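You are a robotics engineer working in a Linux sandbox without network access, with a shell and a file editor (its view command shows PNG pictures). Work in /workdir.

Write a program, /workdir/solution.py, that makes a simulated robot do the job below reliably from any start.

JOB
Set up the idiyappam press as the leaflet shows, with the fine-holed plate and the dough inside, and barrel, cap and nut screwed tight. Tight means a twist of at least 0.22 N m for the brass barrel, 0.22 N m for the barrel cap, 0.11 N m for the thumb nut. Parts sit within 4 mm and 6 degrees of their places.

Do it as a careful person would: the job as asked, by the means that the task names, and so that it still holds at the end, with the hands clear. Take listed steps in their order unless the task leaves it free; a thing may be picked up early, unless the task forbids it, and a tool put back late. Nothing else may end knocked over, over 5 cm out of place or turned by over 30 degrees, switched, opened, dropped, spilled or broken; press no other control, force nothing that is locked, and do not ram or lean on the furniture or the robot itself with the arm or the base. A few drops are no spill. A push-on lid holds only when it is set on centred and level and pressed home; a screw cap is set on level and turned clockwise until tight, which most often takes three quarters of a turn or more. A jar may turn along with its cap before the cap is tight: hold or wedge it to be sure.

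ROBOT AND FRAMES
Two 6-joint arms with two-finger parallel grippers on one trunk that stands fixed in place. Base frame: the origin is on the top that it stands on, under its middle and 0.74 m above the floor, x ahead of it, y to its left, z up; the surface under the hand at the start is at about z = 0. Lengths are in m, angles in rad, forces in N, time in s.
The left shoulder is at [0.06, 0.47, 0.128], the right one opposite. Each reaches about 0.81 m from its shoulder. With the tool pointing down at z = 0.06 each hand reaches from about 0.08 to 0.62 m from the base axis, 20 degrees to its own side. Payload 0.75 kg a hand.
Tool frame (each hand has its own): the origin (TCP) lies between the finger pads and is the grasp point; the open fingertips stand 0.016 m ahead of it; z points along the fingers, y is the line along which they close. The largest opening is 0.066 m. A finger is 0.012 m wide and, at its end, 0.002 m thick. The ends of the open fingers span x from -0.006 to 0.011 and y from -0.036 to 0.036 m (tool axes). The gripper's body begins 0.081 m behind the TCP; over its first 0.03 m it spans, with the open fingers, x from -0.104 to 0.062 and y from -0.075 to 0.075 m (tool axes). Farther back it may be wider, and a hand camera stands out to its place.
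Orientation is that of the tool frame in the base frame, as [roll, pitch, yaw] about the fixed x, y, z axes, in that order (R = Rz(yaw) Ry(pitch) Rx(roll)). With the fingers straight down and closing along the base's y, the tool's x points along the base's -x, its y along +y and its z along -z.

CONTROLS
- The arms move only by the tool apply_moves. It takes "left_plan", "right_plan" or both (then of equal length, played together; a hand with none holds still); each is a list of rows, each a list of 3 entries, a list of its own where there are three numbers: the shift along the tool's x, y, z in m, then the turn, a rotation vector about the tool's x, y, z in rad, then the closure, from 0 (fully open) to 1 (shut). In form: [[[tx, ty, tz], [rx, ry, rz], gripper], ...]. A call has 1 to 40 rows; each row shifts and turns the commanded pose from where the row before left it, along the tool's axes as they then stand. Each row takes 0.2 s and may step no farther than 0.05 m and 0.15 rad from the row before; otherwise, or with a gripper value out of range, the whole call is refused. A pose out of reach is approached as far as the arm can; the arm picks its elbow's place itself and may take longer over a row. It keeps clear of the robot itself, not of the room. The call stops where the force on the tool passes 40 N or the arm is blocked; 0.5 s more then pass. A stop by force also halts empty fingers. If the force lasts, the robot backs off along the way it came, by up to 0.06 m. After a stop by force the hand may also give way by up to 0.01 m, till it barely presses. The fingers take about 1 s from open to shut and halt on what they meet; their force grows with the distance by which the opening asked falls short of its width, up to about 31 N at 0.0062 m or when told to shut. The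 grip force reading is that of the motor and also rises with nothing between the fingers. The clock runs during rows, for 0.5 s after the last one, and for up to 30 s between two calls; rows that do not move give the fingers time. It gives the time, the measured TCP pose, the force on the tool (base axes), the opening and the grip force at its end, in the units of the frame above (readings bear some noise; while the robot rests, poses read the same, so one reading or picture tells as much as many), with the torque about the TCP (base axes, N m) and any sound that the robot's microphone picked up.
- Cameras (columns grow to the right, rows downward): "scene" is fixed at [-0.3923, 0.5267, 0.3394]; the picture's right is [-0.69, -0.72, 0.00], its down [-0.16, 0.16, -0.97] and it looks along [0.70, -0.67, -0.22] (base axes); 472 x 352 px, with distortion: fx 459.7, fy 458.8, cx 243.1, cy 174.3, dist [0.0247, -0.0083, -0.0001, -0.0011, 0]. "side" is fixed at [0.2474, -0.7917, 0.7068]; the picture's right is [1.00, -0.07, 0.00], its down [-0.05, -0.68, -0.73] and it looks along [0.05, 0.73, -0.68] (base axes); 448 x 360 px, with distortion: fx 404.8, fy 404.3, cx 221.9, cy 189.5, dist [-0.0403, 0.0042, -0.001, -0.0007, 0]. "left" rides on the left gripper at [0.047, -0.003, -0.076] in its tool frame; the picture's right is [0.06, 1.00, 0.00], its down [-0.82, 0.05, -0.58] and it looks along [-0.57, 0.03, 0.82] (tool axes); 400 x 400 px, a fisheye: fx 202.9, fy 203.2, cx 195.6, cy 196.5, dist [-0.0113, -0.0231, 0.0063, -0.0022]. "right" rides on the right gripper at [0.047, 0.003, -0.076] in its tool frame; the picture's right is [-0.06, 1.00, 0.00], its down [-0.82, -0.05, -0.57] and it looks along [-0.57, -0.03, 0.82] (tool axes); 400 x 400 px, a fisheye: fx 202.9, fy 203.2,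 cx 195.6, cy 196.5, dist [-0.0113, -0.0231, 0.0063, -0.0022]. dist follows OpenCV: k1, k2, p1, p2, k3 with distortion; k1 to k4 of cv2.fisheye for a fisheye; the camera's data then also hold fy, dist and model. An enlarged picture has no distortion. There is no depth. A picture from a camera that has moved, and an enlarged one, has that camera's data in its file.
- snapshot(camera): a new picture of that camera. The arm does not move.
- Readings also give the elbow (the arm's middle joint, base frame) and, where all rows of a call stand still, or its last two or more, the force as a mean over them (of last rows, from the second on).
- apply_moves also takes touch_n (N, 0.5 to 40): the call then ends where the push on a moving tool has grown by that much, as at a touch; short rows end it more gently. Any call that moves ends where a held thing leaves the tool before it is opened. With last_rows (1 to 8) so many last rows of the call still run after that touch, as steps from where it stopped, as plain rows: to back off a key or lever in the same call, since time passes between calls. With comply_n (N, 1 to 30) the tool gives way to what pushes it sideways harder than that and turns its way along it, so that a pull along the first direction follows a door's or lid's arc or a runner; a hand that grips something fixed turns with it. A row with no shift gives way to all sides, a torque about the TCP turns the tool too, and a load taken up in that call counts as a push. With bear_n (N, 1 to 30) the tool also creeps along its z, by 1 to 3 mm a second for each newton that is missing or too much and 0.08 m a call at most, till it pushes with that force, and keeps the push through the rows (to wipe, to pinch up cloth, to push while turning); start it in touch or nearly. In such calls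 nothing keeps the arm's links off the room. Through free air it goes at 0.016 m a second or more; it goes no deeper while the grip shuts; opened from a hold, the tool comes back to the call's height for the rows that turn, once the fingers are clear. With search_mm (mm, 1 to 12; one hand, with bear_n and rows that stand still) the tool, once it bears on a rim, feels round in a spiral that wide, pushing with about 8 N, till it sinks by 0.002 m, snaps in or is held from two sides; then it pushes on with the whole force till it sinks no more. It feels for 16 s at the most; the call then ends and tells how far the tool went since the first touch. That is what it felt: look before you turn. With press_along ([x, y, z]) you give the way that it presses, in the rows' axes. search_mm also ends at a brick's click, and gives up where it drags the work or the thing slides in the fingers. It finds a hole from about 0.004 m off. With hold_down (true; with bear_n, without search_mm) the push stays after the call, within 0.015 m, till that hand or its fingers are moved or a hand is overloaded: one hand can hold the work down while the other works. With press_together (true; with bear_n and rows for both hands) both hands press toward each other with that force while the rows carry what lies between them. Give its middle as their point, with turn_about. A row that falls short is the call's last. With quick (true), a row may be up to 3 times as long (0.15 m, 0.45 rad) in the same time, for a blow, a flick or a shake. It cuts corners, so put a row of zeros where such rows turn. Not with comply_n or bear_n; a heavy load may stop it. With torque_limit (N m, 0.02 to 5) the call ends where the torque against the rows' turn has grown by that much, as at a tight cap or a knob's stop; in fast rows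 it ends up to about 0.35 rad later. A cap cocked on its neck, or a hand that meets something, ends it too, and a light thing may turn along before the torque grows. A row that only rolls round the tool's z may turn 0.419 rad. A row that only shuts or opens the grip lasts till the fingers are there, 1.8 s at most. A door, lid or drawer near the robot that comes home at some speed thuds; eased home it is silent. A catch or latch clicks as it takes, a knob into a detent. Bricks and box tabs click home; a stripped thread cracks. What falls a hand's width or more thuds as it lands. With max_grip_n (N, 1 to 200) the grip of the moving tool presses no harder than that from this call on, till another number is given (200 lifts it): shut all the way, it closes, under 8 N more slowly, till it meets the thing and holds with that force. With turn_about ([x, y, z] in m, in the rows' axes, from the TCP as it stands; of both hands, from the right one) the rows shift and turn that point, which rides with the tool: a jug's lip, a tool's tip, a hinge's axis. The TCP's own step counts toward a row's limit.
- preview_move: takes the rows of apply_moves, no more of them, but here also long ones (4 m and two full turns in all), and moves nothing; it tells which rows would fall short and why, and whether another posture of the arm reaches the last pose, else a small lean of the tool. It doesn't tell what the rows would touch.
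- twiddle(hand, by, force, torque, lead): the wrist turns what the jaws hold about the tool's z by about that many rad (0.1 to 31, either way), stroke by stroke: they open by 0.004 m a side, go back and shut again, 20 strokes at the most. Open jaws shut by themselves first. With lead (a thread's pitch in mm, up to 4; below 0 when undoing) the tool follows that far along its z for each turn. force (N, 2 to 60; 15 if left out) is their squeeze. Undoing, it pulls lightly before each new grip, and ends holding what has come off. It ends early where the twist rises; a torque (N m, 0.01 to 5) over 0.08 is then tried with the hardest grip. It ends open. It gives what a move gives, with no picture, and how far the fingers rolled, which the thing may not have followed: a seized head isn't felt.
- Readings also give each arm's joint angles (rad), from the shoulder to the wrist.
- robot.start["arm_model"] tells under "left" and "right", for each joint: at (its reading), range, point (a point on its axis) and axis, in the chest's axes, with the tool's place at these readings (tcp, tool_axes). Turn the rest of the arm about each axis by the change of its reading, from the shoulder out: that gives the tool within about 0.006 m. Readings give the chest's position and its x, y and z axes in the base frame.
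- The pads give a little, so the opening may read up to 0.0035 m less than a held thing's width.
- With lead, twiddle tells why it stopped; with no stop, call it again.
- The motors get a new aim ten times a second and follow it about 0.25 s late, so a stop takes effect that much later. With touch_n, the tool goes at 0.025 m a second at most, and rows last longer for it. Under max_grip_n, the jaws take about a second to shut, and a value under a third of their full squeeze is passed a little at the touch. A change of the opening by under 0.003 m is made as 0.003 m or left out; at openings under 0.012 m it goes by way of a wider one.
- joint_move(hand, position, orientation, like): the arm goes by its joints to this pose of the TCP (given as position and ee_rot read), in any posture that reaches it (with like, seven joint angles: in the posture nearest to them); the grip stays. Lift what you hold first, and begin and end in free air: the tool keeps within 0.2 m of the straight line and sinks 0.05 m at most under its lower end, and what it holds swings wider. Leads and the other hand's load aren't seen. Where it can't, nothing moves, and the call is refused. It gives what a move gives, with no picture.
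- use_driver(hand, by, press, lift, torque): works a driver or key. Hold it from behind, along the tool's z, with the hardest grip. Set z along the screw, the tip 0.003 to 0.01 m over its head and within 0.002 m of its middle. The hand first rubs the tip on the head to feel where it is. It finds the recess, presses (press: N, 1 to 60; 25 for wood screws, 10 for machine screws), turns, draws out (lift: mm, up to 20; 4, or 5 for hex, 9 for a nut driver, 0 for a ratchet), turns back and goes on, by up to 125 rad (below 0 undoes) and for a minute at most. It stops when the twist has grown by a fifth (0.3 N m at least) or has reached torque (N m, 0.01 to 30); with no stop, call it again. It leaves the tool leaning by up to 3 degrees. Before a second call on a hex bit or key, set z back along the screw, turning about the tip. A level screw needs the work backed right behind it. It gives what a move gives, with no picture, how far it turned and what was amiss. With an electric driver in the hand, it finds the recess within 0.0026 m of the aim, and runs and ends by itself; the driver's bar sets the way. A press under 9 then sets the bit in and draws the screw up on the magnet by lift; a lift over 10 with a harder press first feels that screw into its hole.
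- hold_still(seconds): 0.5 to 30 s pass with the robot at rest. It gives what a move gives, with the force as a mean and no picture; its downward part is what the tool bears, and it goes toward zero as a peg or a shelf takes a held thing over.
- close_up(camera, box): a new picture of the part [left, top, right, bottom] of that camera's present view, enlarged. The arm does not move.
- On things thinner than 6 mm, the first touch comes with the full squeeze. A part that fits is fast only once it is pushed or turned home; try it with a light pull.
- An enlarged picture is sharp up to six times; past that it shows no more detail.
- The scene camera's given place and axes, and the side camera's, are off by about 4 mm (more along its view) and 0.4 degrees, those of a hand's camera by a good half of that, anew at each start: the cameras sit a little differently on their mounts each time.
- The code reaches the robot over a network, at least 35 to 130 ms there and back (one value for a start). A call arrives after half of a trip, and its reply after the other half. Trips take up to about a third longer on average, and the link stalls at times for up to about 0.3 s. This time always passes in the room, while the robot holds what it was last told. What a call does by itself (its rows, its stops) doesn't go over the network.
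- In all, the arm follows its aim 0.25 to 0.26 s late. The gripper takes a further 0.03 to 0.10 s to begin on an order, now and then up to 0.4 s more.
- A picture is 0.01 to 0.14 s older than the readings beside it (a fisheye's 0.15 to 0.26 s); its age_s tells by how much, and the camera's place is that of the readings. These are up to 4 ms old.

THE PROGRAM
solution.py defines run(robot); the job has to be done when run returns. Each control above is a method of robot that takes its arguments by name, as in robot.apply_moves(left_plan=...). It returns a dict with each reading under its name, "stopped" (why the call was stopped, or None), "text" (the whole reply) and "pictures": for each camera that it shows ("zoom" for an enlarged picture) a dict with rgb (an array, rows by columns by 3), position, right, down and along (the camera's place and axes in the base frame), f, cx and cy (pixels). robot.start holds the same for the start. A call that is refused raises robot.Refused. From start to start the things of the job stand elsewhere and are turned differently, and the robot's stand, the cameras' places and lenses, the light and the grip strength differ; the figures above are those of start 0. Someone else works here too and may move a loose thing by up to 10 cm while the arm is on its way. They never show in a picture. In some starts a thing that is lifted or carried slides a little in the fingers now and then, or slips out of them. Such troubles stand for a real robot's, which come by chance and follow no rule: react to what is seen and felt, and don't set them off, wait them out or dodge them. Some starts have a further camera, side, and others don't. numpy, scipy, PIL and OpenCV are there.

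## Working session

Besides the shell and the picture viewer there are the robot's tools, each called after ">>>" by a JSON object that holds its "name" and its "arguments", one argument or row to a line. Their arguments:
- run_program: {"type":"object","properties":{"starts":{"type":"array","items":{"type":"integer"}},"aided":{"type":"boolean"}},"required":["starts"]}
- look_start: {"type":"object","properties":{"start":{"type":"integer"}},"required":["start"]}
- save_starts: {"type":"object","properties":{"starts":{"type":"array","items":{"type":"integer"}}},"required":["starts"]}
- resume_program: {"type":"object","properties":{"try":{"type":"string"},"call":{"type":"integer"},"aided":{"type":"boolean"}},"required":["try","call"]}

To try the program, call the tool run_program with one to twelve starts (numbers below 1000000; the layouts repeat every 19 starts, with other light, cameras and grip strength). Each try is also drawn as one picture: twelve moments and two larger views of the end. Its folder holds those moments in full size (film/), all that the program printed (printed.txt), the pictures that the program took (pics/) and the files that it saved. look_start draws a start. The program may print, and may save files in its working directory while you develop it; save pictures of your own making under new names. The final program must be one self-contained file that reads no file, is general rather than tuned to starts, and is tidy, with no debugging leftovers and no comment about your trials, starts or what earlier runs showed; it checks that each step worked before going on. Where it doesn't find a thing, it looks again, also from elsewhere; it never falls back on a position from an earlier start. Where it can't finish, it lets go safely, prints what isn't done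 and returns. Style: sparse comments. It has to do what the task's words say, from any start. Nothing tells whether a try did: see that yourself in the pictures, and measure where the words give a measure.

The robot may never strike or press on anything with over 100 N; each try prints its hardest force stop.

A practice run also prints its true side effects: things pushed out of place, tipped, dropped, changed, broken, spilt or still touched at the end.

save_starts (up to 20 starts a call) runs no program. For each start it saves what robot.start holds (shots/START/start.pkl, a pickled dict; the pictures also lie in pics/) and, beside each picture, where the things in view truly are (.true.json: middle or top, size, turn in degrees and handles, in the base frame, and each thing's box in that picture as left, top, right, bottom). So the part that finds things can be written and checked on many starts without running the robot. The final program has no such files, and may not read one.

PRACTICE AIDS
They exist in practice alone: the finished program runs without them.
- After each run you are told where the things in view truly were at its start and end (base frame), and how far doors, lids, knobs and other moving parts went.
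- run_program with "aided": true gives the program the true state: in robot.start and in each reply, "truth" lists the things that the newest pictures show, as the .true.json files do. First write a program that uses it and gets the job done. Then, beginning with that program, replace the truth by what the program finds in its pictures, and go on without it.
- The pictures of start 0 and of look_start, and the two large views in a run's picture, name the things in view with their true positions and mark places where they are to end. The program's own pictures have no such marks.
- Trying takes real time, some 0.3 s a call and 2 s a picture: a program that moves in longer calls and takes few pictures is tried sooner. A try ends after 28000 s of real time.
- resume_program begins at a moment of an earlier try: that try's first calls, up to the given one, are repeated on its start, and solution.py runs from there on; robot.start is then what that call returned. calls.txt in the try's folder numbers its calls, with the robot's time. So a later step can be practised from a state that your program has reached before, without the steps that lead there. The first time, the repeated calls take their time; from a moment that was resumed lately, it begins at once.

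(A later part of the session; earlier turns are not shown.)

```bash
cd /workdir && cat src/f_room.py src/g_find.py src/h_cell.py
```

```text
# ---------------------------------------------------------------- keeping clear

FINGER_BOXES = np.array([[(-7, 0, 6), (12, 4, 15)], [(-15, 0, -12), (15, 10, 6)], [(-27, 1, -35), (21, 19, -12)],
                         [(-38, 4, -81), (29, 34, -35)]]) * MM
BODY_BOXES = np.array([[(-110, -80, -115), (66, 80, -77)], [(-125, -80, -165), (66, 80, -115)],
                       [(30, -25, -95), (72, 25, -60)]]) * MM
BODY_CORNERS = np.array([c for box in BODY_BOXES for c in itertools.product(*box.T)])
BODY_POINTS = Shape(*(Block(*box / MM) for box in BODY_BOXES), grain=30).points
POST = Shape(rod((0, 0, 0), (0, 0, 50), 52), rod((0, 0, 50), (0, 0, 110), 38), rod((0, 0, 100), (-190, 0, 600), 22),
             grain=18).points
PEDESTAL = Shape(rod((0, 0, 0), (0, 0, 15), 105), rod((0, 0, 15), (0, 0, 90), 68), grain=22).points
LINK_RADIUS = 0.045


def box_distance(P, boxes):
    if not len(P):
        return 1.0
    outside = np.maximum(np.maximum(boxes[:, 0] - P[:, None], P[:, None] - boxes[:, 1]), 0)
    return np.sqrt((outside ** 2).sum(2).min())


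def link_distance(P, a, b):
    t = np.clip((P - a) @ (b - a) / ((b - a) @ (b - a)), 0, 1)
    return norm(P - a - t[:, None] * (b - a), axis=1).min() - LINK_RADIUS


def arm_points(arm):
    elbow, wrist, T = arm.chain(arm.q)
    joints = [arm.shoulder, elbow, wrist, backed(T, 0.16)[:3, 3]]
    links = [rod(a / MM, b / MM, LINK_RADIUS / MM) for a, b in zip(joints, joints[1:])]
    fingers = [(c + [0, arm.width / 2, 0]) * [1, side, 1] for c in FINGER for side in (-1, 1)]
    return np.r_[Shape(*links, grain=35).points, apply(arm.tool, np.concatenate([BODY_POINTS, *fingers]))]


class Room:
    """What one arm has to keep clear of."""

    def __init__(self, arm, others, things, wall):
        self.arm, self.wall = arm, wall
        robot = [POST, *map(arm_points, others)] + [PEDESTAL + arm.shoulder * [1, side, 0] for side in (-1, 1)]
        self.points = np.concatenate(robot + [apply(thing.T, thing.shape.points) for thing in things])

    def hand_gap(self, T, width):
        P = (self.points - T[:3, 3]) @ T[:3, :3]
        P = P[(np.abs(P - [-0.025, 0, -0.07]) < [0.14, 0.125, 0.135]).all(1)]
        beside = np.c_[P[:, 0], np.abs(P[:, 1]) - width / 2, P[:, 2]]
        body = apply(T, BODY_CORNERS)
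        lowest = apply(T, np.concatenate(FINGER) * [1, 0, 1])[:, 2].min() - abs(T[2, 1]) * (width / 2 + 3 * MM)
        return min(box_distance(P, BODY_BOXES), box_distance(beside, FINGER_BOXES), lowest + 2 * MM,
                   body[:, 2].min(), self.wall - body[:, 0].max(), 0.04)

    def load_gap(self, shape, T):
        P = (self.points - T[:3, 3]) @ T[:3, :3]
        P = P[norm(P - shape.middle, axis=1) < shape.radius + 0.04]
        return min(shape.tree.query(P)[0].min(initial=1) - 2 * MM, 0.04)

    def gap(self, q, width, in_hand=None):
        """The least distance from the arm at q, and what it carries, to anything else."""
        elbow, wrist, _ = self.arm.chain(q)
        T = self.arm.tool_at(q)
        least = min(self.hand_gap(T, width), link_distance(self.points, elbow, wrist),
                    link_distance(self.points, wrist, backed(T, 0.16)[:3, 3]))
        if in_hand is not None:
            shape, S = self.arm.load.shape, T @ in_hand
            least = min(least, self.load_gap(shape, S), apply(S, shape.points)[:, 2].min())
        return least

    def raised(self, q, height):
        """A posture like q with the tool at least that high, drawn in toward the shoulder where it has to be."""
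        T = self.arm.tool_at(q)
        inward = unit((self.arm.shoulder - T[:3, 3]) * [1, 1, 0])
        for pull_in in (0, 0.03, 0.07, 0.12):
            higher = self.arm.reach(shifted(T, max(height - T[2, 3], 0) * UP + pull_in * inward), 0.3)
            if higher is not None and np.abs(higher - q).max() < 1.2:
                return higher
        return q

    def spaced(self, corners, step):
        path = []
        for a, b in zip(corners, corners[1:]):
            middle = self.arm.chain((a + b) / 2)[2]
            d = np.abs(gap(self.arm.chain(a)[2], middle)) + np.abs(gap(self.arm.chain(b)[2], middle))
            n = int(max(norm(d[:3]) / step, norm(d[3:]) / 0.11, np.abs(b - a).max() / 0.14)) + 1
            if np.abs(b - a).max() > 1e-6:
                path += [a + (b - a) * k / n for k in range(1, n + 1)]
        return path or [corners[-1]]

    def route(self, goal):
        """The clearest of some ways to the posture goal."""
        arm = self.arm
        start, measure = arm.q, lambda q: self.gap(q, arm.width, arm.in_hand)
        ends = min(measure(start), measure(goal))
        ways = [[start, self.raised(start, height), self.raised(goal, height), goal]
                for height in (0.15, 0.19, 0.23, 0.27, 0.31)]
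        for a, b in [way[1:3] for way in ways[::2]]:
            drawn_in = [np.r_[q[0], -0.35, 1.75, 0, 1.74, q[5]] for q in (a, b)]
            ways += [[start, a, drawn_in[0], b, goal], [start, a, drawn_in[1], b, goal],
                     [start, a, *drawn_in, b, goal]]
        ways.insert(0 if apart(arm.tool, arm.tool_at(goal)) < 0.06 else 5, [start, goal])
        best, best_gap = None, min(0.006, 0.5 * ends)
        for way in ways:
            path = self.spaced(way, 0.03 if arm.load else 0.04)
            least = 1.0
            for q in self.spaced(way, 0.015):
                near_end = min(np.abs(q - start).max(), np.abs(q - goal).max())
                least = min(least, measure(q) + max(0.02 - ends, 0) * max(1 - near_end / 0.12, 0))
                if least <= best_gap:
                    break
            else:
                best, best_gap = path, least
                if least > 0.018:
                    break
        if best is None:
            raise Trouble(f"there is no clear way for the {arm.side} arm")
        return best


# ---------------------------------------------------------------- finding things

ON_TABLE = [0.01, 0.01, 0.0001, 0.002, 0.002, 0.3]
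NEAR_BY = [0.008, 0.008, 0.003, 0.015, 0.015, 0.3]
ROUGHLY = [0.02, 0.02, 0.02, 0.1, 0.1, 0.3]


def overlap(view, thing, T):
    """How well the thing at T covers its colour in the view (None if out of sight), and a better T."""
    pieces = [view.project(apply(T, P)) for P in thing.patch.pieces]
    uv, middle = np.concatenate(pieces), apply(T, thing.patch.middle)
    if view.sample(view.free, uv).mean() < 0.55:
        return None, T
    pad = int(0.012 * view.focal[0] / norm(middle - view.eye)) + 1
    low, high = np.clip(uv.min(0) - pad, 0, None).astype(int), np.clip(uv.max(0) + pad, 0, view.size).astype(int)
    window = np.s_[low[1]:high[1], low[0]:high[0]]
    free = view.free[window]
    drawn = np.zeros(free.shape, np.uint8)
    for piece in pieces:
        cv2.fillConvexPoly(drawn, cv2.convexHull(np.clip((piece - low) * 8, -3e4, 3e4).astype(np.int32)), 1, shift=3)
    seen = view.colours[thing.colour][window] & free & (cv2.dilate(drawn, np.ones((2 * pad + 1,) * 2)) > 0)
    drawn = (drawn > 0) & free
    if not seen.any() or not drawn.any():
        return 0.0, T
    step = (np.argwhere(seen).mean(0) - np.argwhere(drawn).mean(0))[::-1]
    shift = view.at_height(view.project(middle[None]) + step, middle[2])[0] - middle
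    return (seen & drawn).sum() / (seen | drawn).sum(), shifted(T, shift)


def match(views, thing, T):
    scores = [s for s in (overlap(view, thing, T)[0] for view in views) if s is not None]
    return sum(scores) / (len(scores) + 0.2)


def turned(thing, T, angle):
    middle = pose(thing.centre(T))
    return middle @ spin(angle) @ inverse(middle) @ T


def matched(thing, T, like):
    """T turned about its own axis, as far as the thing's symmetry allows, to be most like another pose."""
    turn = heading(like[:3, 0] @ T[:3, :3])
    return T @ spin(turn - wrap(turn, thing.period) if thing.period else turn)


def is_round(thing, T):
    return not thing.period and abs(T[2, 2]) > 0.99


def align(view, thing, T):
    """T shifted and turned on the table to cover the thing's colour."""
    for angle in (0.2, 0.1, 0.05):
        options = [T] if is_round(thing, T) else [turned(thing, T, a) for a in (0, -angle, angle)]
        T = max((overlap(view, thing, S) for S in options), key=lambda result: result[0] or 0)[1]
    return T


def blobs(view, colour):
    """Middles and areas of the patches of a colour; thin ones are left out of the bright."""
    mask = (view.colours[colour] & view.free).astype(np.uint8)
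    kernel = np.ones((1 + 2 * int(view.focal[0] / 100),) * 2, np.uint8)
    mask = cv2.morphologyEx(mask, cv2.MORPH_OPEN if colour == "bright" else cv2.MORPH_CLOSE, kernel)
    _, _, stats, middles = cv2.connectedComponentsWithStats(mask)
    return [(uv, area) for uv, area in zip(middles[1:], stats[1:, 4]) if area > 25]


def guesses(view, thing, allowed):
    for (uv, area), rest in itertools.product(blobs(view, thing.colour), thing.rests):
        middle = apply(rest, thing.patch.middle)
        spot = view.at_height(uv, middle[2])[0]
        extent = np.sqrt(area) * norm(spot - view.eye) / view.focal[0]
        if allowed(spot) and 0.35 < extent / thing.patch.radius < 3:
            period = thing.period if thing.period and rest[2, 2] > 0.99 else 2 * np.pi
            angles = [0] if is_round(thing, rest) else np.arange(0, period - 0.01, 0.45)
            options = [pose(spot) @ spin(a) @ pose(-middle) @ rest for a in angles]
            scored = sorted(((overlap(view, thing, T)[0] or 0, i) for i, T in enumerate(options)), reverse=True)
            yield from (align(view, thing, options[i]) for score, i in scored[:2] if score > 0.25)


def alike(thing, A, B):
    turn = abs(wrap(heading(A[:, 0]) - heading(B[:, 0]), thing.period or 2 * np.pi))
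    return norm(A[:3, 3] - B[:3, 3]) < 0.008 and A[:3, 2] @ B[:3, 2] > 0.95 and (turn < 0.3 or is_round(thing, A))


def candidates(views, thing, allowed, hiders=(), spread=ON_TABLE):
    """The likeliest poses of the thing, best first, each with a score of colour and edges."""
    scored = [(match(views, thing, T), T) for view in views for T in guesses(view, thing, allowed)]
    distinct = []
    for score, T in sorted(scored, key=lambda item: -item[0]):
        if score > 0.25 and len(distinct) < 5 and not any(alike(thing, T, S) for S in distinct):
            distinct.append(T)
    found = []
    for T in distinct:
        near = sorted(views, key=lambda view: -(overlap(view, thing, T)[0] or 0))[:4]
        blurs = WIDE[4 - min(int(near[0].focal[0] / 100), 4):]
        fit = Fit(near, thing.shape, T, spread, hiders, blurs)
        found.append(((match(views, thing, fit.T) + fit.quality) / 2, fit.T))
    return sorted(found, key=lambda item: 0.05 * lean(item[1]) - item[0])


def find_leaflet(views, leaflet):
    """The pose at which the sheet is pale and what lies round its lower part is not, or None."""
    face = [(x, 0, z) for x in np.linspace(-0.195, 0.195, 7) for z in (0.015, 0.06, 0.14)]
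    sides = [(x, 0, z) for x in (-0.235, 0.235) for z in (0.01, 0.03, 0.06, 0.09)]
    front = [(x, -0.115, 0) for x in np.linspace(-0.2, 0.2, 7)]
    points = np.r_[apply(SHEET[1], face + sides), front]
    sign = np.r_[np.ones(len(face)), np.full(len(sides) + len(front), -1.4)]
    places = [pose((x, y, 0), rot_z(a)) for x in np.arange(0.36, 0.85, 0.018) for y in np.arange(-0.45, 0.45, 0.025)
              for a in np.arange(-2.0, -1.1, 0.08)]
    P, seen, pale = np.concatenate([apply(T, points) for T in places]), 0.3, 0
    for view in views:
        uv = view.project(P)
        free = view.sample(view.free, uv)
        seen, pale = seen + free, pale + free * (view.sample(view.colours["pale"], uv) - 0.5)
    scores = (pale / seen).reshape(len(places), -1) @ sign / len(sign)
    if scores.max() > 0.2:
        return Fit(views, leaflet.shape, places[scores.argmax()], ON_TABLE, blurs=(5, 3, 2, 1)).T
    return None


def hole_count(view, T):
    """How many separate holes show in the face of a plate at T."""
    x, y = np.mgrid[-0.02:0.02:160j, -0.02:0.02:160j]
    top = 8 * MM if T[:3, 2] @ (view.eye - T[:3, 3]) > 0 else 0
    uv = view.project(apply(T, np.c_[x.ravel(), y.ravel(), np.full(x.size, top)]))
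    face = cv2.remap(view.lab[..., 0], uv.reshape(160, 160, 2).astype(np.float32), None, cv2.INTER_LINEAR)
    ground = cv2.morphologyEx(face, cv2.MORPH_CLOSE, np.ones((15, 15)))
    dark = (face < 0.86 * ground) & (np.hypot(x, y) < 0.02)
    areas = cv2.connectedComponentsWithStats(dark.astype(np.uint8))[2][1:, 4]
    return int(((areas > 6) & (areas < 150)).sum())


def calibrate_mount(arm):
    """Finds where the camera sits on the hand from the open fingertips."""
    tips = Shape(*(Wire((FINGERTIP + [0, arm.width / 2 / MM, 0]) * [1, side, 1]) for side in (-1, 1)))
    view = arm.close_up(apply(arm.tool, tips.points), 0.006)
    view.free[:] = True
    spread = [0.003] * 3 + [0.002] * 3
    fits = [Fit([view], tips, arm.tool @ pose((x, y, 0)), spread, blurs=WIDE)
            for x, y in itertools.product((-0.003, 0, 0.003), repeat=2)]
    best = max(fits, key=lambda fit: fit.quality)
    if best.quality > 0.6:
        arm.mount = arm.seen_mount = inverse(best.T) @ view.T
    return best.quality > 0.6


def most_unlike(postures, count):
    """So many of the postures, as unlike each other as may be, in the order of the wrist's roll."""
    scaled = np.reshape(postures, (-1, 6)) * [2, 2, 2, 1.5, 1.5, 0.5]
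    chosen = [0][:len(postures)]
    while len(chosen) < min(count, len(postures)):
        chosen.append(np.min([norm(scaled - scaled[i], axis=1) for i in chosen], 0).argmax())
    return sorted((postures[i] for i in chosen), key=lambda q: q[5])


def calibrate_joints(arms, sights, stand):
    """Fits the arms' joint offsets to sights (view, fit) of the stand; gives its pose and each sight's miss."""
    spread = np.tile([0.02, 0.006, 0.006, 0.045, 0.02, 0.05] + [0.0004] * 3 + [0.003] * 3, len(arms))
    floor = np.diag([0.0003 ** 2] * 3 + [0.002 ** 2] * 3)
    weights = [np.linalg.inv(np.linalg.cholesky(4 * np.linalg.inv(fit.information + np.eye(6)) + floor))
               for _, fit in sights]
    seen = [inverse(view.T) @ fit.T for view, fit in sights]

    def settle(x):
        for arm, y in zip(arms, x[3:].reshape(-1, 12)):
            arm.offsets, arm.mount = y[:6], nudge(arm.seen_mount, y[6:])
        T = pose((x[0], x[1], 0), rot_z(x[2]))
        return T, [gap(view.arm.tool_at(view.q) @ view.arm.mount @ S, T) for (view, _), S in zip(sights, seen)]

    def residuals(x):
        return np.concatenate([W @ miss for W, miss in zip(weights, settle(x)[1])] + [x[3:] / spread])

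    start = np.r_[stand[:2, 3], heading(stand[:, 0]), np.concatenate([np.r_[a.offsets, np.zeros(6)] for a in arms])]
    T, misses = settle(least_squares(residuals, start, loss="soft_l1", x_scale=0.01).x)
    for arm in arms:
        arm.read(arm.reply)
    return T, norm(np.array(misses)[:, :3], axis=1)


# ---------------------------------------------------------------- the work place

SURVEY = [(0.38, 0.38, 0), (0.32, 0.12, 0), (0.19, 0.1, np.pi), (0.2, 0.3, np.pi)]
SECOND_SURVEY = [(0.17, 0.2, 0), (0.3, 0.56, 0), (0.42, 0.2, 0), (0.3, 0.2, np.pi), (0.1, 0.22, -2.4),
                 (0.26, 0.55, np.pi)]
SURE = 0.48


class Cell:
    """The two arms and what is known of the things round them."""

    def __init__(self, robot):
        self.kit = Kit()
        self.arms = [Arm(robot, "left"), Arm(robot, "right")]
        self.fitted, self.calibrated = [], False

    def other(self, arm):
        return self.arms[arm is self.arms[0]]

    def known(self, *without):
        return [thing for thing in self.kit.things if thing.T is not None and thing not in without]

    def hiders(self, *without):
        return [(thing.shape, thing.T) for thing in self.known(*without)]

    def room(self, arm, *without, alone=False):
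        wall = 0.6 if self.kit.leaflet.T is None else self.kit.leaflet.T[0, 3] + 0.085
        return Room(arm, [] if alone else [self.other(arm)], self.known(arm.load, *without), wall)

    def travel(self, arm, T):
        q = arm.reach(T, 0)
        if q is None:
            raise Trouble(f"the {arm.side} arm does not reach its place")
        arm.follow(self.room(arm).route(q), rest=2)

    def park(self, arm):
        T = pose((0.3, -0.5 * arm.sign, 0.25), DOWN)
        if norm(gap(T, arm.tool)[:3]) > 0.02:
            self.travel(arm, T)

    def survey(self, spots):
        views = []
        for arm in self.arms:
            self.park(self.other(arm))
            for x, y, yaw in spots:
                with contextlib.suppress(Trouble):
                    self.travel(arm, pose((x, -y * arm.sign, 0.25), rot_z(-yaw * arm.sign) @ DOWN))
                    views.append(arm.snapshot())
        return views

    def viewpoints(self, arm, middle, distances):
        """Postures from which the camera looks at a point."""
        for tilt, turn, roll, distance in itertools.product((0, 0.35, 0.7), np.arange(-2, 3) * 0.6, around(8),
                                                            distances):
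            R = rot_z(heading(middle - arm.shoulder) + turn) @ rot_y(np.pi - tilt) @ rot_z(roll)
            T = pose(middle, R) @ pose((-0.045, 0, -distance))
            q = arm.reach(T)
            if q is not None and T[0, 3] > 0.12:
                yield q

    def face(self, middle):
        """Takes a hand's camera near a point; gives the arm."""
        for arm in sorted(self.arms, key=lambda arm: norm(middle - arm.shoulder)):
            self.park(self.other(arm))
            room = self.room(arm)
            for q in sorted(self.viewpoints(arm, middle, (0.07, 0.1)), key=lambda q: norm(q - arm.q) + strain(q)):
                if room.gap(q, OPENING) > 0.03:
                    arm.follow(room.route(q), rest=2)
                    return arm
        raise Trouble("no hand can go near for a close look")

    def sight_stand(self, arm, border):
        stand = self.kit.stand
        view = arm.close_up(apply(stand.T, stand.shape.points), border)
        fit = Fit([view], stand.shape, stand.T, ROUGHLY, blurs=WIDE)
        if fit.quality < 0.6:
            for _, T in candidates([view], stand, lambda spot: True, spread=ROUGHLY)[:1]:
                fit = Fit([view], stand.shape, matched(stand, T, stand.T), ROUGHLY, blurs=WIDE)
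        return (view, fit) if fit.quality > 0.5 else None

    def calibrate(self):
        """Learns the arms' joint offsets by looking at the stand from many postures; tells whether they agree."""
        stand, sights, misses = self.kit.stand, [], []
        for arm in self.arms[::-1]:
            self.park(self.other(arm))
            room = self.room(arm)
            pool = [q for q in self.viewpoints(arm, stand.centre(), (0.17, 0.22))
                    if arm.tool_at(q)[2, 3] > 0.16 and room.gap(q, OPENING) > 0.035]
            for i, q in enumerate(most_unlike(pool, 8)):
                with contextlib.suppress(Trouble):
                    arm.follow(room.route(q), rest=2)
                    sight = self.sight_stand(arm, 0.04 if i < 3 else 0.015)
                    if sight:
                        sights.append(sight)
                        stand.T, misses = calibrate_joints(self.arms, sights, stand.T)
        counts = [sum(view.arm is arm and miss < 2 * MM for (view, _), miss in zip(sights, misses))
                  for arm in self.arms]
        return min(counts) >= 6

    def is_vacant(self, spot, *without):
        """Whether a patch of colour at the spot is neither on the leaflet nor on a thing already found."""
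        if spot[0] < -0.09 or abs(spot[1]) > 0.66:
            return False
        if self.kit.leaflet.T is not None:
            x, y, _ = apply(inverse(self.kit.leaflet.T), spot)
            if y > 0.1 or (abs(x) < 0.23 and y > -0.1):
                return False
        return all(other.shape.tree.query(apply(inverse(other.T), spot))[0] > 0.012
                   and norm(spot[:2] - other.centre()[:2]) > 0.02
                   for other in self.known(self.kit.leaflet, self.kit.saucer, *without))

    def find(self, views, thing):
        found = candidates(views, thing, lambda spot: self.is_vacant(spot, thing), self.hiders(thing))
        thing.T = found[0][1] if found and found[0][0] > SURE else None
        return thing.T is not None

    def move_press(self, T):
        stand = self.kit.stand
        for part in self.fitted:
            part.T = T @ inverse(stand.T) @ part.T
        stand.T = T

    def find_press(self, views):
        stand, press = self.kit.stand, self.kit.press(self.fitted)
        found = [each for view in views
                 for each in candidates([view], press, lambda spot: self.is_vacant(spot, stand, *self.fitted))]
        score, T = max(found, key=lambda each: each[0], default=(0, None))
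        if score > SURE:
            self.move_press(T if stand.T is None else matched(stand, T, stand.T))
        return score > SURE

    def find_plates(self, views):
        """Finds the plates on their pegs or on the table, and tells the fine one by its many holes."""
        kit = self.kit
        plates = [plate for plate in (kit.plate, *kit.spares) if plate not in self.fitted]
        pegs = [] if kit.rest.T is None else [kit.rest.T @ pose((x, 0, PEG_TOP)) for x in PEGS]
        seen = [Fit(views, kit.plate.shape, T, ON_TABLE, blurs=(3, 2, 1)).T for T in pegs]
        for plate, T in zip(plates, [T for T in seen if match(views, kit.plate, T) > 0.45]):
            plate.T = T
        for plate in plates:
            if plate.T is None:
                self.find(views, plate)
        if kit.plate in plates:
            for plate in [plate for plate in plates if plate.T is not None]:
                view = self.face(plate.centre()).close_up(apply(plate.T, plate.shape.points), 0.012)
                plate.T = best_fit([view], plate.shape, plate.T, NEAR_BY).T
                if hole_count(view, plate.T) > 20:
                    plate.T, kit.plate.T = kit.plate.T, plate.T
                    return
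            kit.plate.T = None

    def find_loose(self, views):
        kit = self.kit
        for thing in (kit.rest, kit.barrel, kit.cap, kit.plunger, kit.nut, kit.handle):
            if thing.T is None:
                self.find(views, thing)
        if kit.dough.T is None and self.find(views, kit.dish):
            kit.saucer.T, kit.dough.T = kit.dish.T, shifted(kit.dish.T, SAUCER_FLOOR * UP)
        for thing in (kit.saucer, kit.dough):
            if thing.T is None:
                self.find(views, thing)
        self.find_plates(views)

    def take_stock(self):
        """Looks the table over and finds everything anew, from further places too while a part is missing."""
        kit, views = self.kit, []
        for spots in (SURVEY, SECOND_SURVEY):
            views += self.survey(spots)
            for thing in self.known(kit.stand, kit.leaflet, *self.fitted):
                thing.T = None
            if kit.leaflet.T is None:
                kit.leaflet.T = find_leaflet(views, kit.leaflet)
            found = self.find_press(views)
            if found and not self.calibrated:
                self.calibrated = self.calibrate()
                if not self.calibrated:
                    raise Trouble("the sights of the stand do not agree")
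                for view in views:
                    view.place()
                kit.leaflet.T = find_leaflet(views, kit.leaflet)
            if found:
                self.find_loose(views)
                if all(part.T is not None for part in kit.parts):
                    break
        if not found:
            raise Trouble("the stand is not to be seen")
```

```bash
cd /workdir && cat src/i_plan.py src/j_job.py
```

```text
# ---------------------------------------------------------------- choosing grips

APPROACH, LIFT = 0.06, 0.04
TILTS = np.arange(-11, 13) * 15 * DEG
PLAY = 10.5 * DEG  # of the handle on its square and between the fingers, each way


def strain(q):
    """A cost that grows as joints come near their limits."""
    margin = np.minimum(q - JOINT_LOW, JOINT_HIGH - q) / SLACK
    return float(np.exp(-margin / 1.5).sum())


def grips(part, T):
    """Grips on the part at T, with their tilts, that have the fingers closing level and pointing down."""
    up = T[2, :3]
    if part.period == np.pi:
        turns = [0, np.pi]
    else:
        turns = around(24) if abs(up[2]) > 0.95 else heading(up) + around(2)
    for turn, tilt in itertools.product(turns, TILTS):
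        if np.sin(tilt) * (up[0] * np.cos(turn) + up[1] * np.sin(turn)) + np.cos(tilt) * up[2] > 0.48:
            yield tilt, part.grip(turn, tilt)


def holds(part, T, rooms, slack=0.5, away=APPROACH, above=LIFT, slant=np.pi):
    """For each arm and tilt, the cost and the pose of the best grip on the part at T."""
    best = {}
    for room in rooms:
        arm, options = room.arm, []
        for tilt, G in grips(part, T):
            tool = T @ G
            q = arm.reach(tool, slack) if abs(tilt) < slant + 0.01 else None
            if q is not None:
                near = [arm.reach(S, slack) for S in (backed(tool, away), shifted(tool, above * UP))]
                if all(p is not None and np.abs(p - q).max() < 1 for p in near):
                    slope = np.arccos(-tool[2, 2].clip(-1, 1))
                    options.append((strain(q) + 0.3 * strain(near[1]) + slope + slope ** 2, tilt, G, q, near[0]))
        for cost, tilt, G, q, before in sorted(options, key=lambda option: option[0]):
            if cost < best.get((arm, tilt), (np.inf,))[0]:
                clear = min(room.gap(q, part.opening), room.gap(before, part.opening))
                cost += 1.5 * np.exp(-clear / 0.006)
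                if clear > 2.5 * MM and cost < best.get((arm, tilt), (np.inf,))[0]:
                    best[arm, tilt] = cost, G
    return best


def free_spots(part, room):
    """Places on the table, well apart, where the part can be put down for a new grip."""
    low = room.points[room.points[:, 2] < 0.1, :2]
    grid = np.mgrid[0.1:0.47:0.01, -0.34:0.35:0.01].reshape(2, -1).T
    space = KDTree(low).query(grid)[0] - norm(part.shape.points[:, :2], axis=1).max()
    spots = []
    for i in np.argsort(-np.minimum(space, 0.05) + 0.05 * np.abs(grid[:, 1])):
        if space[i] > 0.015 and len(spots) < 16 and all(norm(grid[i] - spot) > 0.06 for spot in spots):
            spots.append(grid[i])
    return spots


def next_hop(part, goals, rooms, away):
    """The arm and grip for taking the part now, and where to put it down (None: it can go straight on).

    goals holds a cost for each arm and tilt with which the part can be put on.
    """
    here = holds(part, part.T, rooms, away=away, above=min(away, LIFT))
    onward = {key: (cost, None) for key, cost in goals.items()}
    stops = []
    for rests in ([], part.rests[:1], part.rests[1:2]):
        for spot, rest in itertools.product(free_spots(part, rooms[0]) if rests else [], rests):
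            for turn in around(1 if rest[2, 2] > 0.99 and part.period != np.pi else 6):
                T = pose((*spot, 0)) @ spin(turn) @ rest
                stops.append((T, holds(part, T, rooms, 1.2)))
        for _, (T, there) in itertools.product(range(3), stops):
            rest_cost = min((there[key][0] + onward[key][0] for key in there if key in onward), default=np.inf)
            for key, (cost, G) in there.items():
                total = cost + rest_cost + 2 + norm(T[:2, 3] - part.T[:2, 3])
                if total < onward.get(key, (np.inf,))[0]:
                    onward[key] = total, (T, G)
        ways = [(here[key][0] + onward[key][0], i, key) for i, key in enumerate(here) if key in onward]
        if ways:
            key = min(ways)[2]
            return key[0], here[key][1], onward[key][1]
    raise Trouble(f"neither hand can take the {part.name}")


def brace(room, handle):
    """The cost and the pose, in the handle's frame, of the best hold on an end of the handle from the side."""
    arm, best = room.arm, (np.inf, None)
    for turn, slope in itertools.product(around(2), (0, 0.17, 0.33)):
        G = spin(turn) @ pose((0.066, 0, 0.008), rot_y(-np.pi / 2 - slope))
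        qs = [arm.reach(backed(handle @ spin(a) @ G, d), 0.5) for a in (0, -PLAY) for d in (0, 0.05)]
        if all(q is not None for q in qs) and np.ptp(qs, axis=0).max() < 1:
            clear = min(room.gap(q, 0.046) for q in qs)
            cost = max(map(strain, qs)) + 3 * np.exp(-clear / 0.01) + abs(slope - 0.17)
            if clear > 0.006 and cost < best[0]:
                best = cost, G
    return best


# ---------------------------------------------------------------- handling

IN_HAND = [0.003, 0.001, 0.003, 0.015, 0.1, 0.05]
AT_SEAT = [0.002, 0.002, 0.002, 0.01, 0.01, 0.2]
ASKEW = [0.003, 0.003, 0.004, 0.06, 0.06, 0.2]
SEEN = 0.55


class Handling(Cell):
    """Taking parts up and putting them down."""

    def top(self):
        return max(part.T[2, 3] + part.length for part in (self.kit.stand, *self.fitted))

    def is_over_press(self, T):
        return apart(T, self.kit.stand.T) < 0.04 and T[2, 3] > 0.04

    def look_at(self, arm, thing, spread=NEAR_BY):
        """Corrects the thing's pose from a close-up; tells whether it was seen."""
        view = arm.close_up(apply(thing.T, thing.shape.points), 0.012)
        fit = best_fit([view], thing.shape, thing.T, spread, self.hiders(thing))
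        if fit.quality > SEEN:
            thing.T = fit.T if thing.period else matched(thing, fit.T, thing.T)
        return fit.quality > SEEN

    def look_in_hand(self, arm):
        part, shape = arm.load, arm.load.shape
        if part is self.kit.dough:
            part.T = part.T @ spin(heading(arm.tool[:3, 1] @ part.T[:3, :3]) - np.pi / 2)
            shape = Shape((DOUGH, np.diag([1, min((arm.width + MM) / part.width, 1), 1, 1])))
        view = arm.close_up(apply(part.T, shape.points), 0.008)
        fit = best_fit([view], shape, part.T, IN_HAND, axes=view.tool[:3, :3])
        if fit.quality > SEEN:
            part.T, arm.in_hand = fit.T, inverse(view.tool) @ fit.T
        return fit.quality > SEEN

    def approach(self, arm, part, G, away, opening):
        """Brings the open hand to the grip G, looking at the part on the way."""
        arm.open_to(opening)
        self.travel(arm, backed(part.T @ G, away))
        for distance in (0.4 * away, 0, 0):
            if not self.look_at(arm, part):
                raise Trouble(f"the {part.name} is not where it was")
            miss = norm(gap(part.T @ G, arm.tool)[:3])
            if distance or miss > 0.005:
                arm.slide(backed(part.T @ G, distance), rest=2)
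            elif miss > 1.2 * MM:
                arm.settle(part.T @ G, 1.2 * MM)

    def close_on(self, arm, part):
        arm.shut(part.squeeze)
        if not part.fills(arm.width):
            raise Trouble(f"the {part.name} is not between the fingers")

    def pick(self, arm, part, G):
        on_press = self.is_over_press(part.T)
        self.park(self.other(arm))
        self.approach(arm, part, G, part.away if on_press else APPROACH, part.opening)
        self.close_on(arm, part)
        arm.in_hand = inverse(arm.tool) @ part.T
        arm.in_hand[1, 3] -= apply(arm.in_hand, part.height * UP)[1]
        arm.load, arm.taken_from = part, None if on_press else (part.T, G)
        lift = max(self.top() + 0.012 - part.T[2, 3], 0.015) if on_press else LIFT
        arm.slide(shifted(arm.tool, lift * UP), rest=2)
        self.look_in_hand(arm)

    def let_go(self, arm, away=APPROACH):
        part, arm.load, arm.in_hand = arm.load, None, None
        arm.open_to(part.opening, rest=1)
        arm.slide(backed(arm.tool, away), rest=2)

    def put_down(self, arm, T, G):
        part = arm.load
        goal = T @ G @ arm.in_hand
        goal = pose(T[:3, 3], swing(goal[:3, 2], T[:3, 2]) @ goal[:3, :3])
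        self.travel(arm, arm.holding(shifted(goal, LIFT * UP)))
        self.look_in_hand(arm)
        goal = matched(part, goal, part.T)
        arm.slide(arm.holding(shifted(goal, -MM * UP)), step=0.008, rest=2, free=False)
        self.let_go(arm)
        part.T = goal
        self.look_at(arm, part)

    def set_aside(self, arm):
        """Puts the load back where it was, or on a free spot."""
        part, room = arm.load, self.room(arm)
        if self.is_over_press(part.T):
            arm.slide(shifted(arm.tool, max(self.top() + 0.012 - part.T[2, 3], 0) * UP), step=0.005)
        G = inverse(arm.in_hand)
        rest = min(part.rests, key=lambda rest: abs(lean(rest) - lean(part.T)))
        spots = [(pose((*spot, 0)) @ spin(turn) @ rest, G) for spot in free_spots(part, room) for turn in around(8)]
        for place in [arm.taken_from] * bool(arm.taken_from) + spots:
            q = arm.reach(place[0] @ place[1])
            if arm.load and q is not None and room.gap(q, part.opening) > 2 * MM:
                with contextlib.suppress(Trouble):
                    return self.put_down(arm, *place)
            if arm.load and not part.fills(arm.width):
                return None
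        raise Trouble(f"there is no place to put the {part.name} down")

    def free_hands(self):
        """Empties both hands without dropping anything and draws them back."""
        for arm in self.arms:
            if arm.load and arm.load.fills(arm.width):
                self.set_aside(arm)
            arm.load = arm.in_hand = None
            if self.kit.stand.T is not None and self.room(arm).gap(arm.q, arm.width) < 0.012:
                arm.open_to(arm.width + 0.02, rest=1)
                for away in (0.025, 0.02, 0.02):
                    with contextlib.suppress(Trouble):
                        arm.slide(backed(arm.tool, away))
            arm.open_to(OPENING)


# ---------------------------------------------------------------- the job

STROKE = 5.2
SQUARE_TOP = 0.014  # above the handle's seat


class Job(Handling):
    def __init__(self, robot):
        super().__init__(robot)
        self.done, self.ready = [], False

    def upright_arm(self, T, slack):
        """The arm that works best pointing straight down over the stand at T, or None."""
        costs = {}
        for arm in self.arms:
            R = rot_z(heading(T[:3, 3] - arm.shoulder)) @ DOWN
            qs = [arm.reach(pose(T[:3, 3] + z * UP, R), slack) for z in (0.12, 0.265)]
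            if all(q is not None for q in qs):
                costs[arm] = strain(qs[1])
        return min(costs, key=costs.get, default=None)

    def turner(self):
        arm = self.upright_arm(self.kit.stand.T, 0.2)
        if arm is None:
            raise Trouble("no hand reaches over the press")
        return arm

    def place_stand(self):
        """Shifts the stand, as little as will do, if no hand can screw the parts on where it is."""
        stand = self.kit.stand
        if self.fitted or self.upright_arm(stand.T, 0.8):
            return
        rooms = [self.room(arm, stand, alone=True) for arm in self.arms]
        here = holds(stand, stand.T, rooms, slant=stand.slant)
        options = []
        for shift in np.mgrid[-0.16:0.161:0.008, -0.16:0.161:0.008, 0:1].reshape(3, -1).T:
            T = shifted(stand.T, shift)
            if norm(shift) < 0.16 and self.upright_arm(T, 1.3):
                space = rooms[0].load_gap(stand.shape, T)
                options += [(20 * norm(shift) + 3 * np.exp(-space / 0.01) + cost, arm, G, T)
                            for (arm, _), (cost, G) in here.items()
                            if space > 0.006 and arm.reach(T @ G) is not None]
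        if not options:
            raise Trouble("there is no place for the stand within reach")
        _, arm, G, T = min(options, key=lambda option: option[0])
        self.pick(arm, stand, G)
        self.put_down(arm, T, G)
        if self.upright_arm(stand.T, 0.5) is None:
            raise Trouble("the stand is still out of reach")

    def seat(self, part):
        """The part's pose on the press. The handle goes on across the way that it has to point for the other hand."""
        host = part.host
        middle = np.r_[apply(host.T, host.length * UP)[:2], host.T[2, 3] + part.seat - host.seat]
        if part is not self.kit.handle:
            return pose(middle)
        room = self.room(self.other(self.turner()), part, alone=True)
        turns = around(72)[:36]
        costs = np.minimum([brace(room, pose(middle, rot_z(a)))[0] for a in turns], 5)
        return pose(middle, rot_z(turns[sum(np.roll(costs, k) for k in range(-2, 3)).argmin()] + np.pi / 2))

    def fetch(self, part):
        """Gets the part into a hand, held so that it can be put on."""
        rooms = [self.room(arm, part, alone=True) for arm in self.arms]
        T = shifted(self.seat(part), (part.drop(part.grip(0, 0)) + 0.003) * UP)
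        goals = holds(part, T, rooms, 0.3, part.away, self.top() + 0.012 - T[2, 3], part.slant)
        for _ in range(5):
            away = part.away if self.is_over_press(part.T) else APPROACH
            arm, G, stop = next_hop(part, {key: cost for key, (cost, _) in goals.items()}, rooms, away)
            self.pick(arm, part, G)
            if stop is None:
                return arm
            self.put_down(arm, *stop)
        raise Trouble(f"no good grip was found on the {part.name}")

    def look_at_press(self, arm, part):
        """Corrects the poses of the press and of the part's host."""
        stand, before = self.kit.stand, self.kit.stand.T
        if not self.look_at(arm, stand):
            raise Trouble("the stand is not where it was")
        stand.T, now = before, stand.T
        self.move_press(now)
        if part.host is not stand:
            self.look_at(arm, part.host, AT_SEAT)

    def hover(self, arm, part):
        """The best turn of the part on its seat, and a tool pose beside the press from which to see both."""
        room, seat, options = self.room(arm), self.seat(part), []
        for turn in around(2 if part is self.kit.handle else 24):
            tool = arm.holding(seat @ spin(turn))
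            above = shifted(tool, (self.top() + 0.012 - seat[2, 3]) * UP)
            for side in (-1, 1):
                look = shifted(above, -(0.045 * above[:3, 0] + 0.028 * side * above[:3, 1]) * [1, 1, 0])
                qs = [arm.reach(T, 0.2) for T in (tool, above, look)]
                if all(q is not None for q in qs) and np.ptp(qs, axis=0).max() < 1:
                    clear = min(room.hand_gap(T, arm.width) for T in (above, look))
                    cost = sum(map(strain, qs)) + 0.1 * abs(qs[0][5]) + 3 * np.exp(-clear / 0.006)
                    options.append((cost, (seat @ spin(turn))[:3, :3], look))
        if not options:
            raise Trouble(f"the {arm.side} hand cannot bring the {part.name} over the press")
        return min(options, key=lambda option: option[0])[1:]

    def lower(self, arm, T):
        """Lowers the load to T in short stages; tells whether it went down freely."""
        part = arm.load
        drop = part.T[2, 3] - T[2, 3]
        for height in np.linspace(drop, 0, int(abs(drop) / 0.007) + 2)[1:]:
            arm.slide(arm.holding(shifted(T, height * UP)), step=0.002, rest=1, free=False)
            if part.T[2, 3] - T[2, 3] - height > 4.5 * MM:
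                return False
        return True

    def insert(self, arm, part, T):
        """Lowers the part to its seat T. The handle gets a quarter turn on the way, to find the square."""
        if part is self.kit.handle:
            feeling = shifted(T, (SQUARE_TOP - 0.005) * UP)
            if not self.lower(arm, feeling):
                return False
            turn = np.copysign(np.pi / 2, arm.sign * arm.q[5])
            arm.trace([arm.holding(feeling @ spin(a)) for a in np.linspace(0, turn, 25)], free=False)
            T = T @ spin(turn)
        return self.lower(arm, shifted(T, part.drop(inverse(arm.in_hand)) * UP))

    def is_seated(self, arm, part, rise):
        """Looks whether the part sits level at its place, that far above its seat."""
        self.look_at_press(arm, part)
        if not self.look_at(arm, part, ASKEW):
            return False
        high = part.T[2, 3] - part.host.T[2, 3] - (part.seat + rise - part.host.seat)
        return abs(high) < 3 * MM and apart(part.T, self.kit.stand.T) < 4 * MM and lean(part.T) < 3 * DEG

    def put_on(self, arm, part):
        for aside in [(0, 0, 0), (0, 0, 0), *(MM * rot_z(a)[0] for a in around(3))]:
            R, look = self.hover(arm, part)
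            self.travel(arm, look)
            self.look_in_hand(arm)
            self.look_at_press(arm, part)
            T = pose(self.seat(part)[:3, 3] + aside, R)
            above = shifted(T, (self.top() + 0.007 - T[2, 3]) * UP)
            arm.slide(arm.holding(above), rest=1)
            if not self.look_in_hand(arm):
                raise Trouble(f"the {part.name} is not seen between the fingers")
            arm.settle(arm.holding(above), 0.7 * MM)
            if self.insert(arm, part, T):
                T = pose(T[:3, 3] + part.rise * UP, rot_z(heading(part.T[:, 0])))
                self.let_go(arm, part.away)
                part.T = T
                if not self.is_seated(arm, part, part.rise):
                    raise Trouble(f"the {part.name} does not sit at its place")
                return
            arm.slide(shifted(arm.tool, (above[2, 3] - part.T[2, 3]) * UP), step=0.004)
        raise Trouble(f"the {part.name} does not go down to its place")

    def take_from_above(self, arm, part, wrist):
        """Sets the open fingers round a part on the press, with the wrist rolled that far."""
        if not self.is_over_press(arm.tool) or lean(arm.tool) < np.pi - 0.1:
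            level = rot_z(heading(part.T[:3, 3] - arm.shoulder) - wrist)
            part.T = pose(part.T[:3, 3], level)
            self.approach(arm, part, part.grip(0, 0), part.away, part.opening)
        arm.roll(wrist - arm.sign * arm.q[5], 0.41)
        if not self.look_at(arm, part, AT_SEAT):
            raise Trouble(f"the {part.name} is not seen on the press")
        part.T = pose(part.T[:3, 3], rot_z(heading(-arm.tool[:, 0])))
        arm.settle(part.T @ part.grip(0, 0), 0.8 * MM)
        arm.relax()

    def stroke(self, arm, part, angle, limit):
        """Turns the part clockwise with one grip; gives how far, and whether the twist reached the limit."""
        self.take_from_above(arm, part, -np.sign(angle) * STROKE / 2)
        self.close_on(arm, part)
        start = arm.q[5]
        push = 0.008 if part is not self.kit.nut and angle > 0 else 0
        stopped = arm.roll(angle, 0.14, part.pitch, push, torque_limit=limit)
        tight, turned = stopped and "torque" in str(arm.reply["stopped"]), arm.sign * (arm.q[5] - start)
        arm.relax()
        arm.open_to(part.opening)
        return turned, tight

    def screw(self, arm, part):
        """Turns the part down till two strokes running end at the twist asked for, with some to spare."""
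        stops = 0
        for _ in range(int(part.rise / part.pitch * 2 * np.pi / STROKE) + 7):
            turned, tight = self.stroke(arm, part, STROKE, 1.45 * part.torque)
            room_left = part.T[2, 3] - part.host.T[2, 3] - (part.seat - part.host.seat)
            part.T = shifted(part.T, -np.clip(turned * part.pitch / (2 * np.pi), 0, max(room_left, 0)) * UP)
            stops = stops + 1 if tight else 0
            if stops > 1:
                return
        raise Trouble(f"the {part.name} does not get tight")

    def tighten(self, part):
        """Screws a part down. For the nut, the other hand keeps the handle and the plunger from turning along."""
        arm, handle = self.turner(), self.kit.handle
        helper = self.other(arm)
        if part is self.kit.nut:
            G = brace(self.room(helper, handle), handle.T)[1]
            if G is None:
                raise Trouble("no hand can hold the handle")
            self.approach(helper, handle, G, 0.05, handle.opening)
            helper.relax()
            helper.open_to(handle.width + 2.5 * MM, rest=1)
            held = helper.tool
        else:
            self.park(helper)
        self.screw(arm, part)
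        arm.slide(backed(arm.tool, part.away), rest=2)
        if part is self.kit.nut:
            axis = pose(handle.T[:3, 3])
            helper.slide(axis @ spin(-PLAY) @ inverse(axis) @ held, step=0.003, rest=2, free=False)
            handle.T = handle.T @ spin(-PLAY)
            helper.open_to(handle.opening, rest=1)
            helper.slide(backed(helper.tool, 0.05))
            self.park(helper)
        if not self.is_seated(arm, part, 0):
            self.stroke(arm, part, -STROKE, 2 * part.torque)
            raise Trouble(f"the {part.name} has jammed on its thread")

    def set_handle(self):
        """Turns nut, handle and plunger as one, till the handle lies square to a leg as in the leaflet."""
        kit, arm = self.kit, self.turner()
        for _ in range(4):
            if not self.is_over_press(arm.tool):
                self.take_from_above(arm, kit.nut, 0)
                arm.slide(backed(arm.tool, kit.nut.away), rest=2)
            self.look_at_press(arm, kit.nut)
            if not self.look_at(arm, kit.handle):
                raise Trouble("the handle is not seen on the press")
            off = wrap(heading(kit.handle.T[:, 0]) - heading(kit.stand.T[:, 0]), np.pi / 3)
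            if abs(off) < 2.5 * DEG:
                return
            self.take_from_above(arm, kit.nut, np.clip(arm.sign * arm.q[5], -2, 2))
            self.close_on(arm, kit.nut)
            arm.roll(off, 0.04)
            arm.open_to(kit.nut.opening, rest=1)
            arm.slide(backed(arm.tool, kit.nut.away), rest=2)
            kit.handle.T = kit.handle.T @ spin(-off)
        raise Trouble("the handle does not stay as in the leaflet")

    def mount(self, part):
        if part not in self.fitted:
            self.place_stand()
            if part.T is None:
                raise Trouble(f"the {part.name} is not to be seen")
            if part.T is not None:
                self.put_on(self.fetch(part), part)
            self.fitted.append(part)
        if part.torque and part not in self.done:
            self.tighten(part)
            self.done.append(part)
        if part is self.kit.nut:
            self.set_handle()

    def recover(self, part):
        """Frees the hands and looks at everything again, first of all for the part on the press."""
        at_press = part not in self.fitted and part.T is not None and apart(part.T, self.kit.stand.T) < 0.06
        self.free_hands()
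        self.take_stock()
        if at_press:
            seat, on_table = self.seat(part), part.T
            part.T = None
            arm = self.face(part.centre(seat))
            for rise in (part.rise, part.rise + 0.008, part.rise + 0.016):
                part.T = shifted(seat, rise * UP)
                if self.look_at(arm, part, ASKEW):
                    if self.is_seated(arm, part, part.rise):
                        self.fitted.append(part)
                    return
            part.T = on_table


def run(robot):
    job = Job(robot)
    troubles = (Trouble, robot.Refused)
    parts = list(job.kit.parts)
    for arm in job.arms:
        job.park(arm)
        arm.open_to(OPENING, rest=1)
        calibrate_mount(arm)
    tries, lost = 0, True
    while parts and tries < 5:
        try:
            if lost:
                job.recover(parts[0])
            job.mount(parts[0])
            parts.pop(0)
            tries, lost = 0, False
        except troubles as trouble:
            print(f"Trouble: {trouble}.")
            tries, lost = tries + 1, True
    with contextlib.suppress(*troubles):
        job.free_hands()
    for arm in job.arms:
        with contextlib.suppress(*troubles):
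            job.park(arm)
    print("Not done: " + ", ".join(part.name for part in parts) + "." if parts else "The press is set up.")
```

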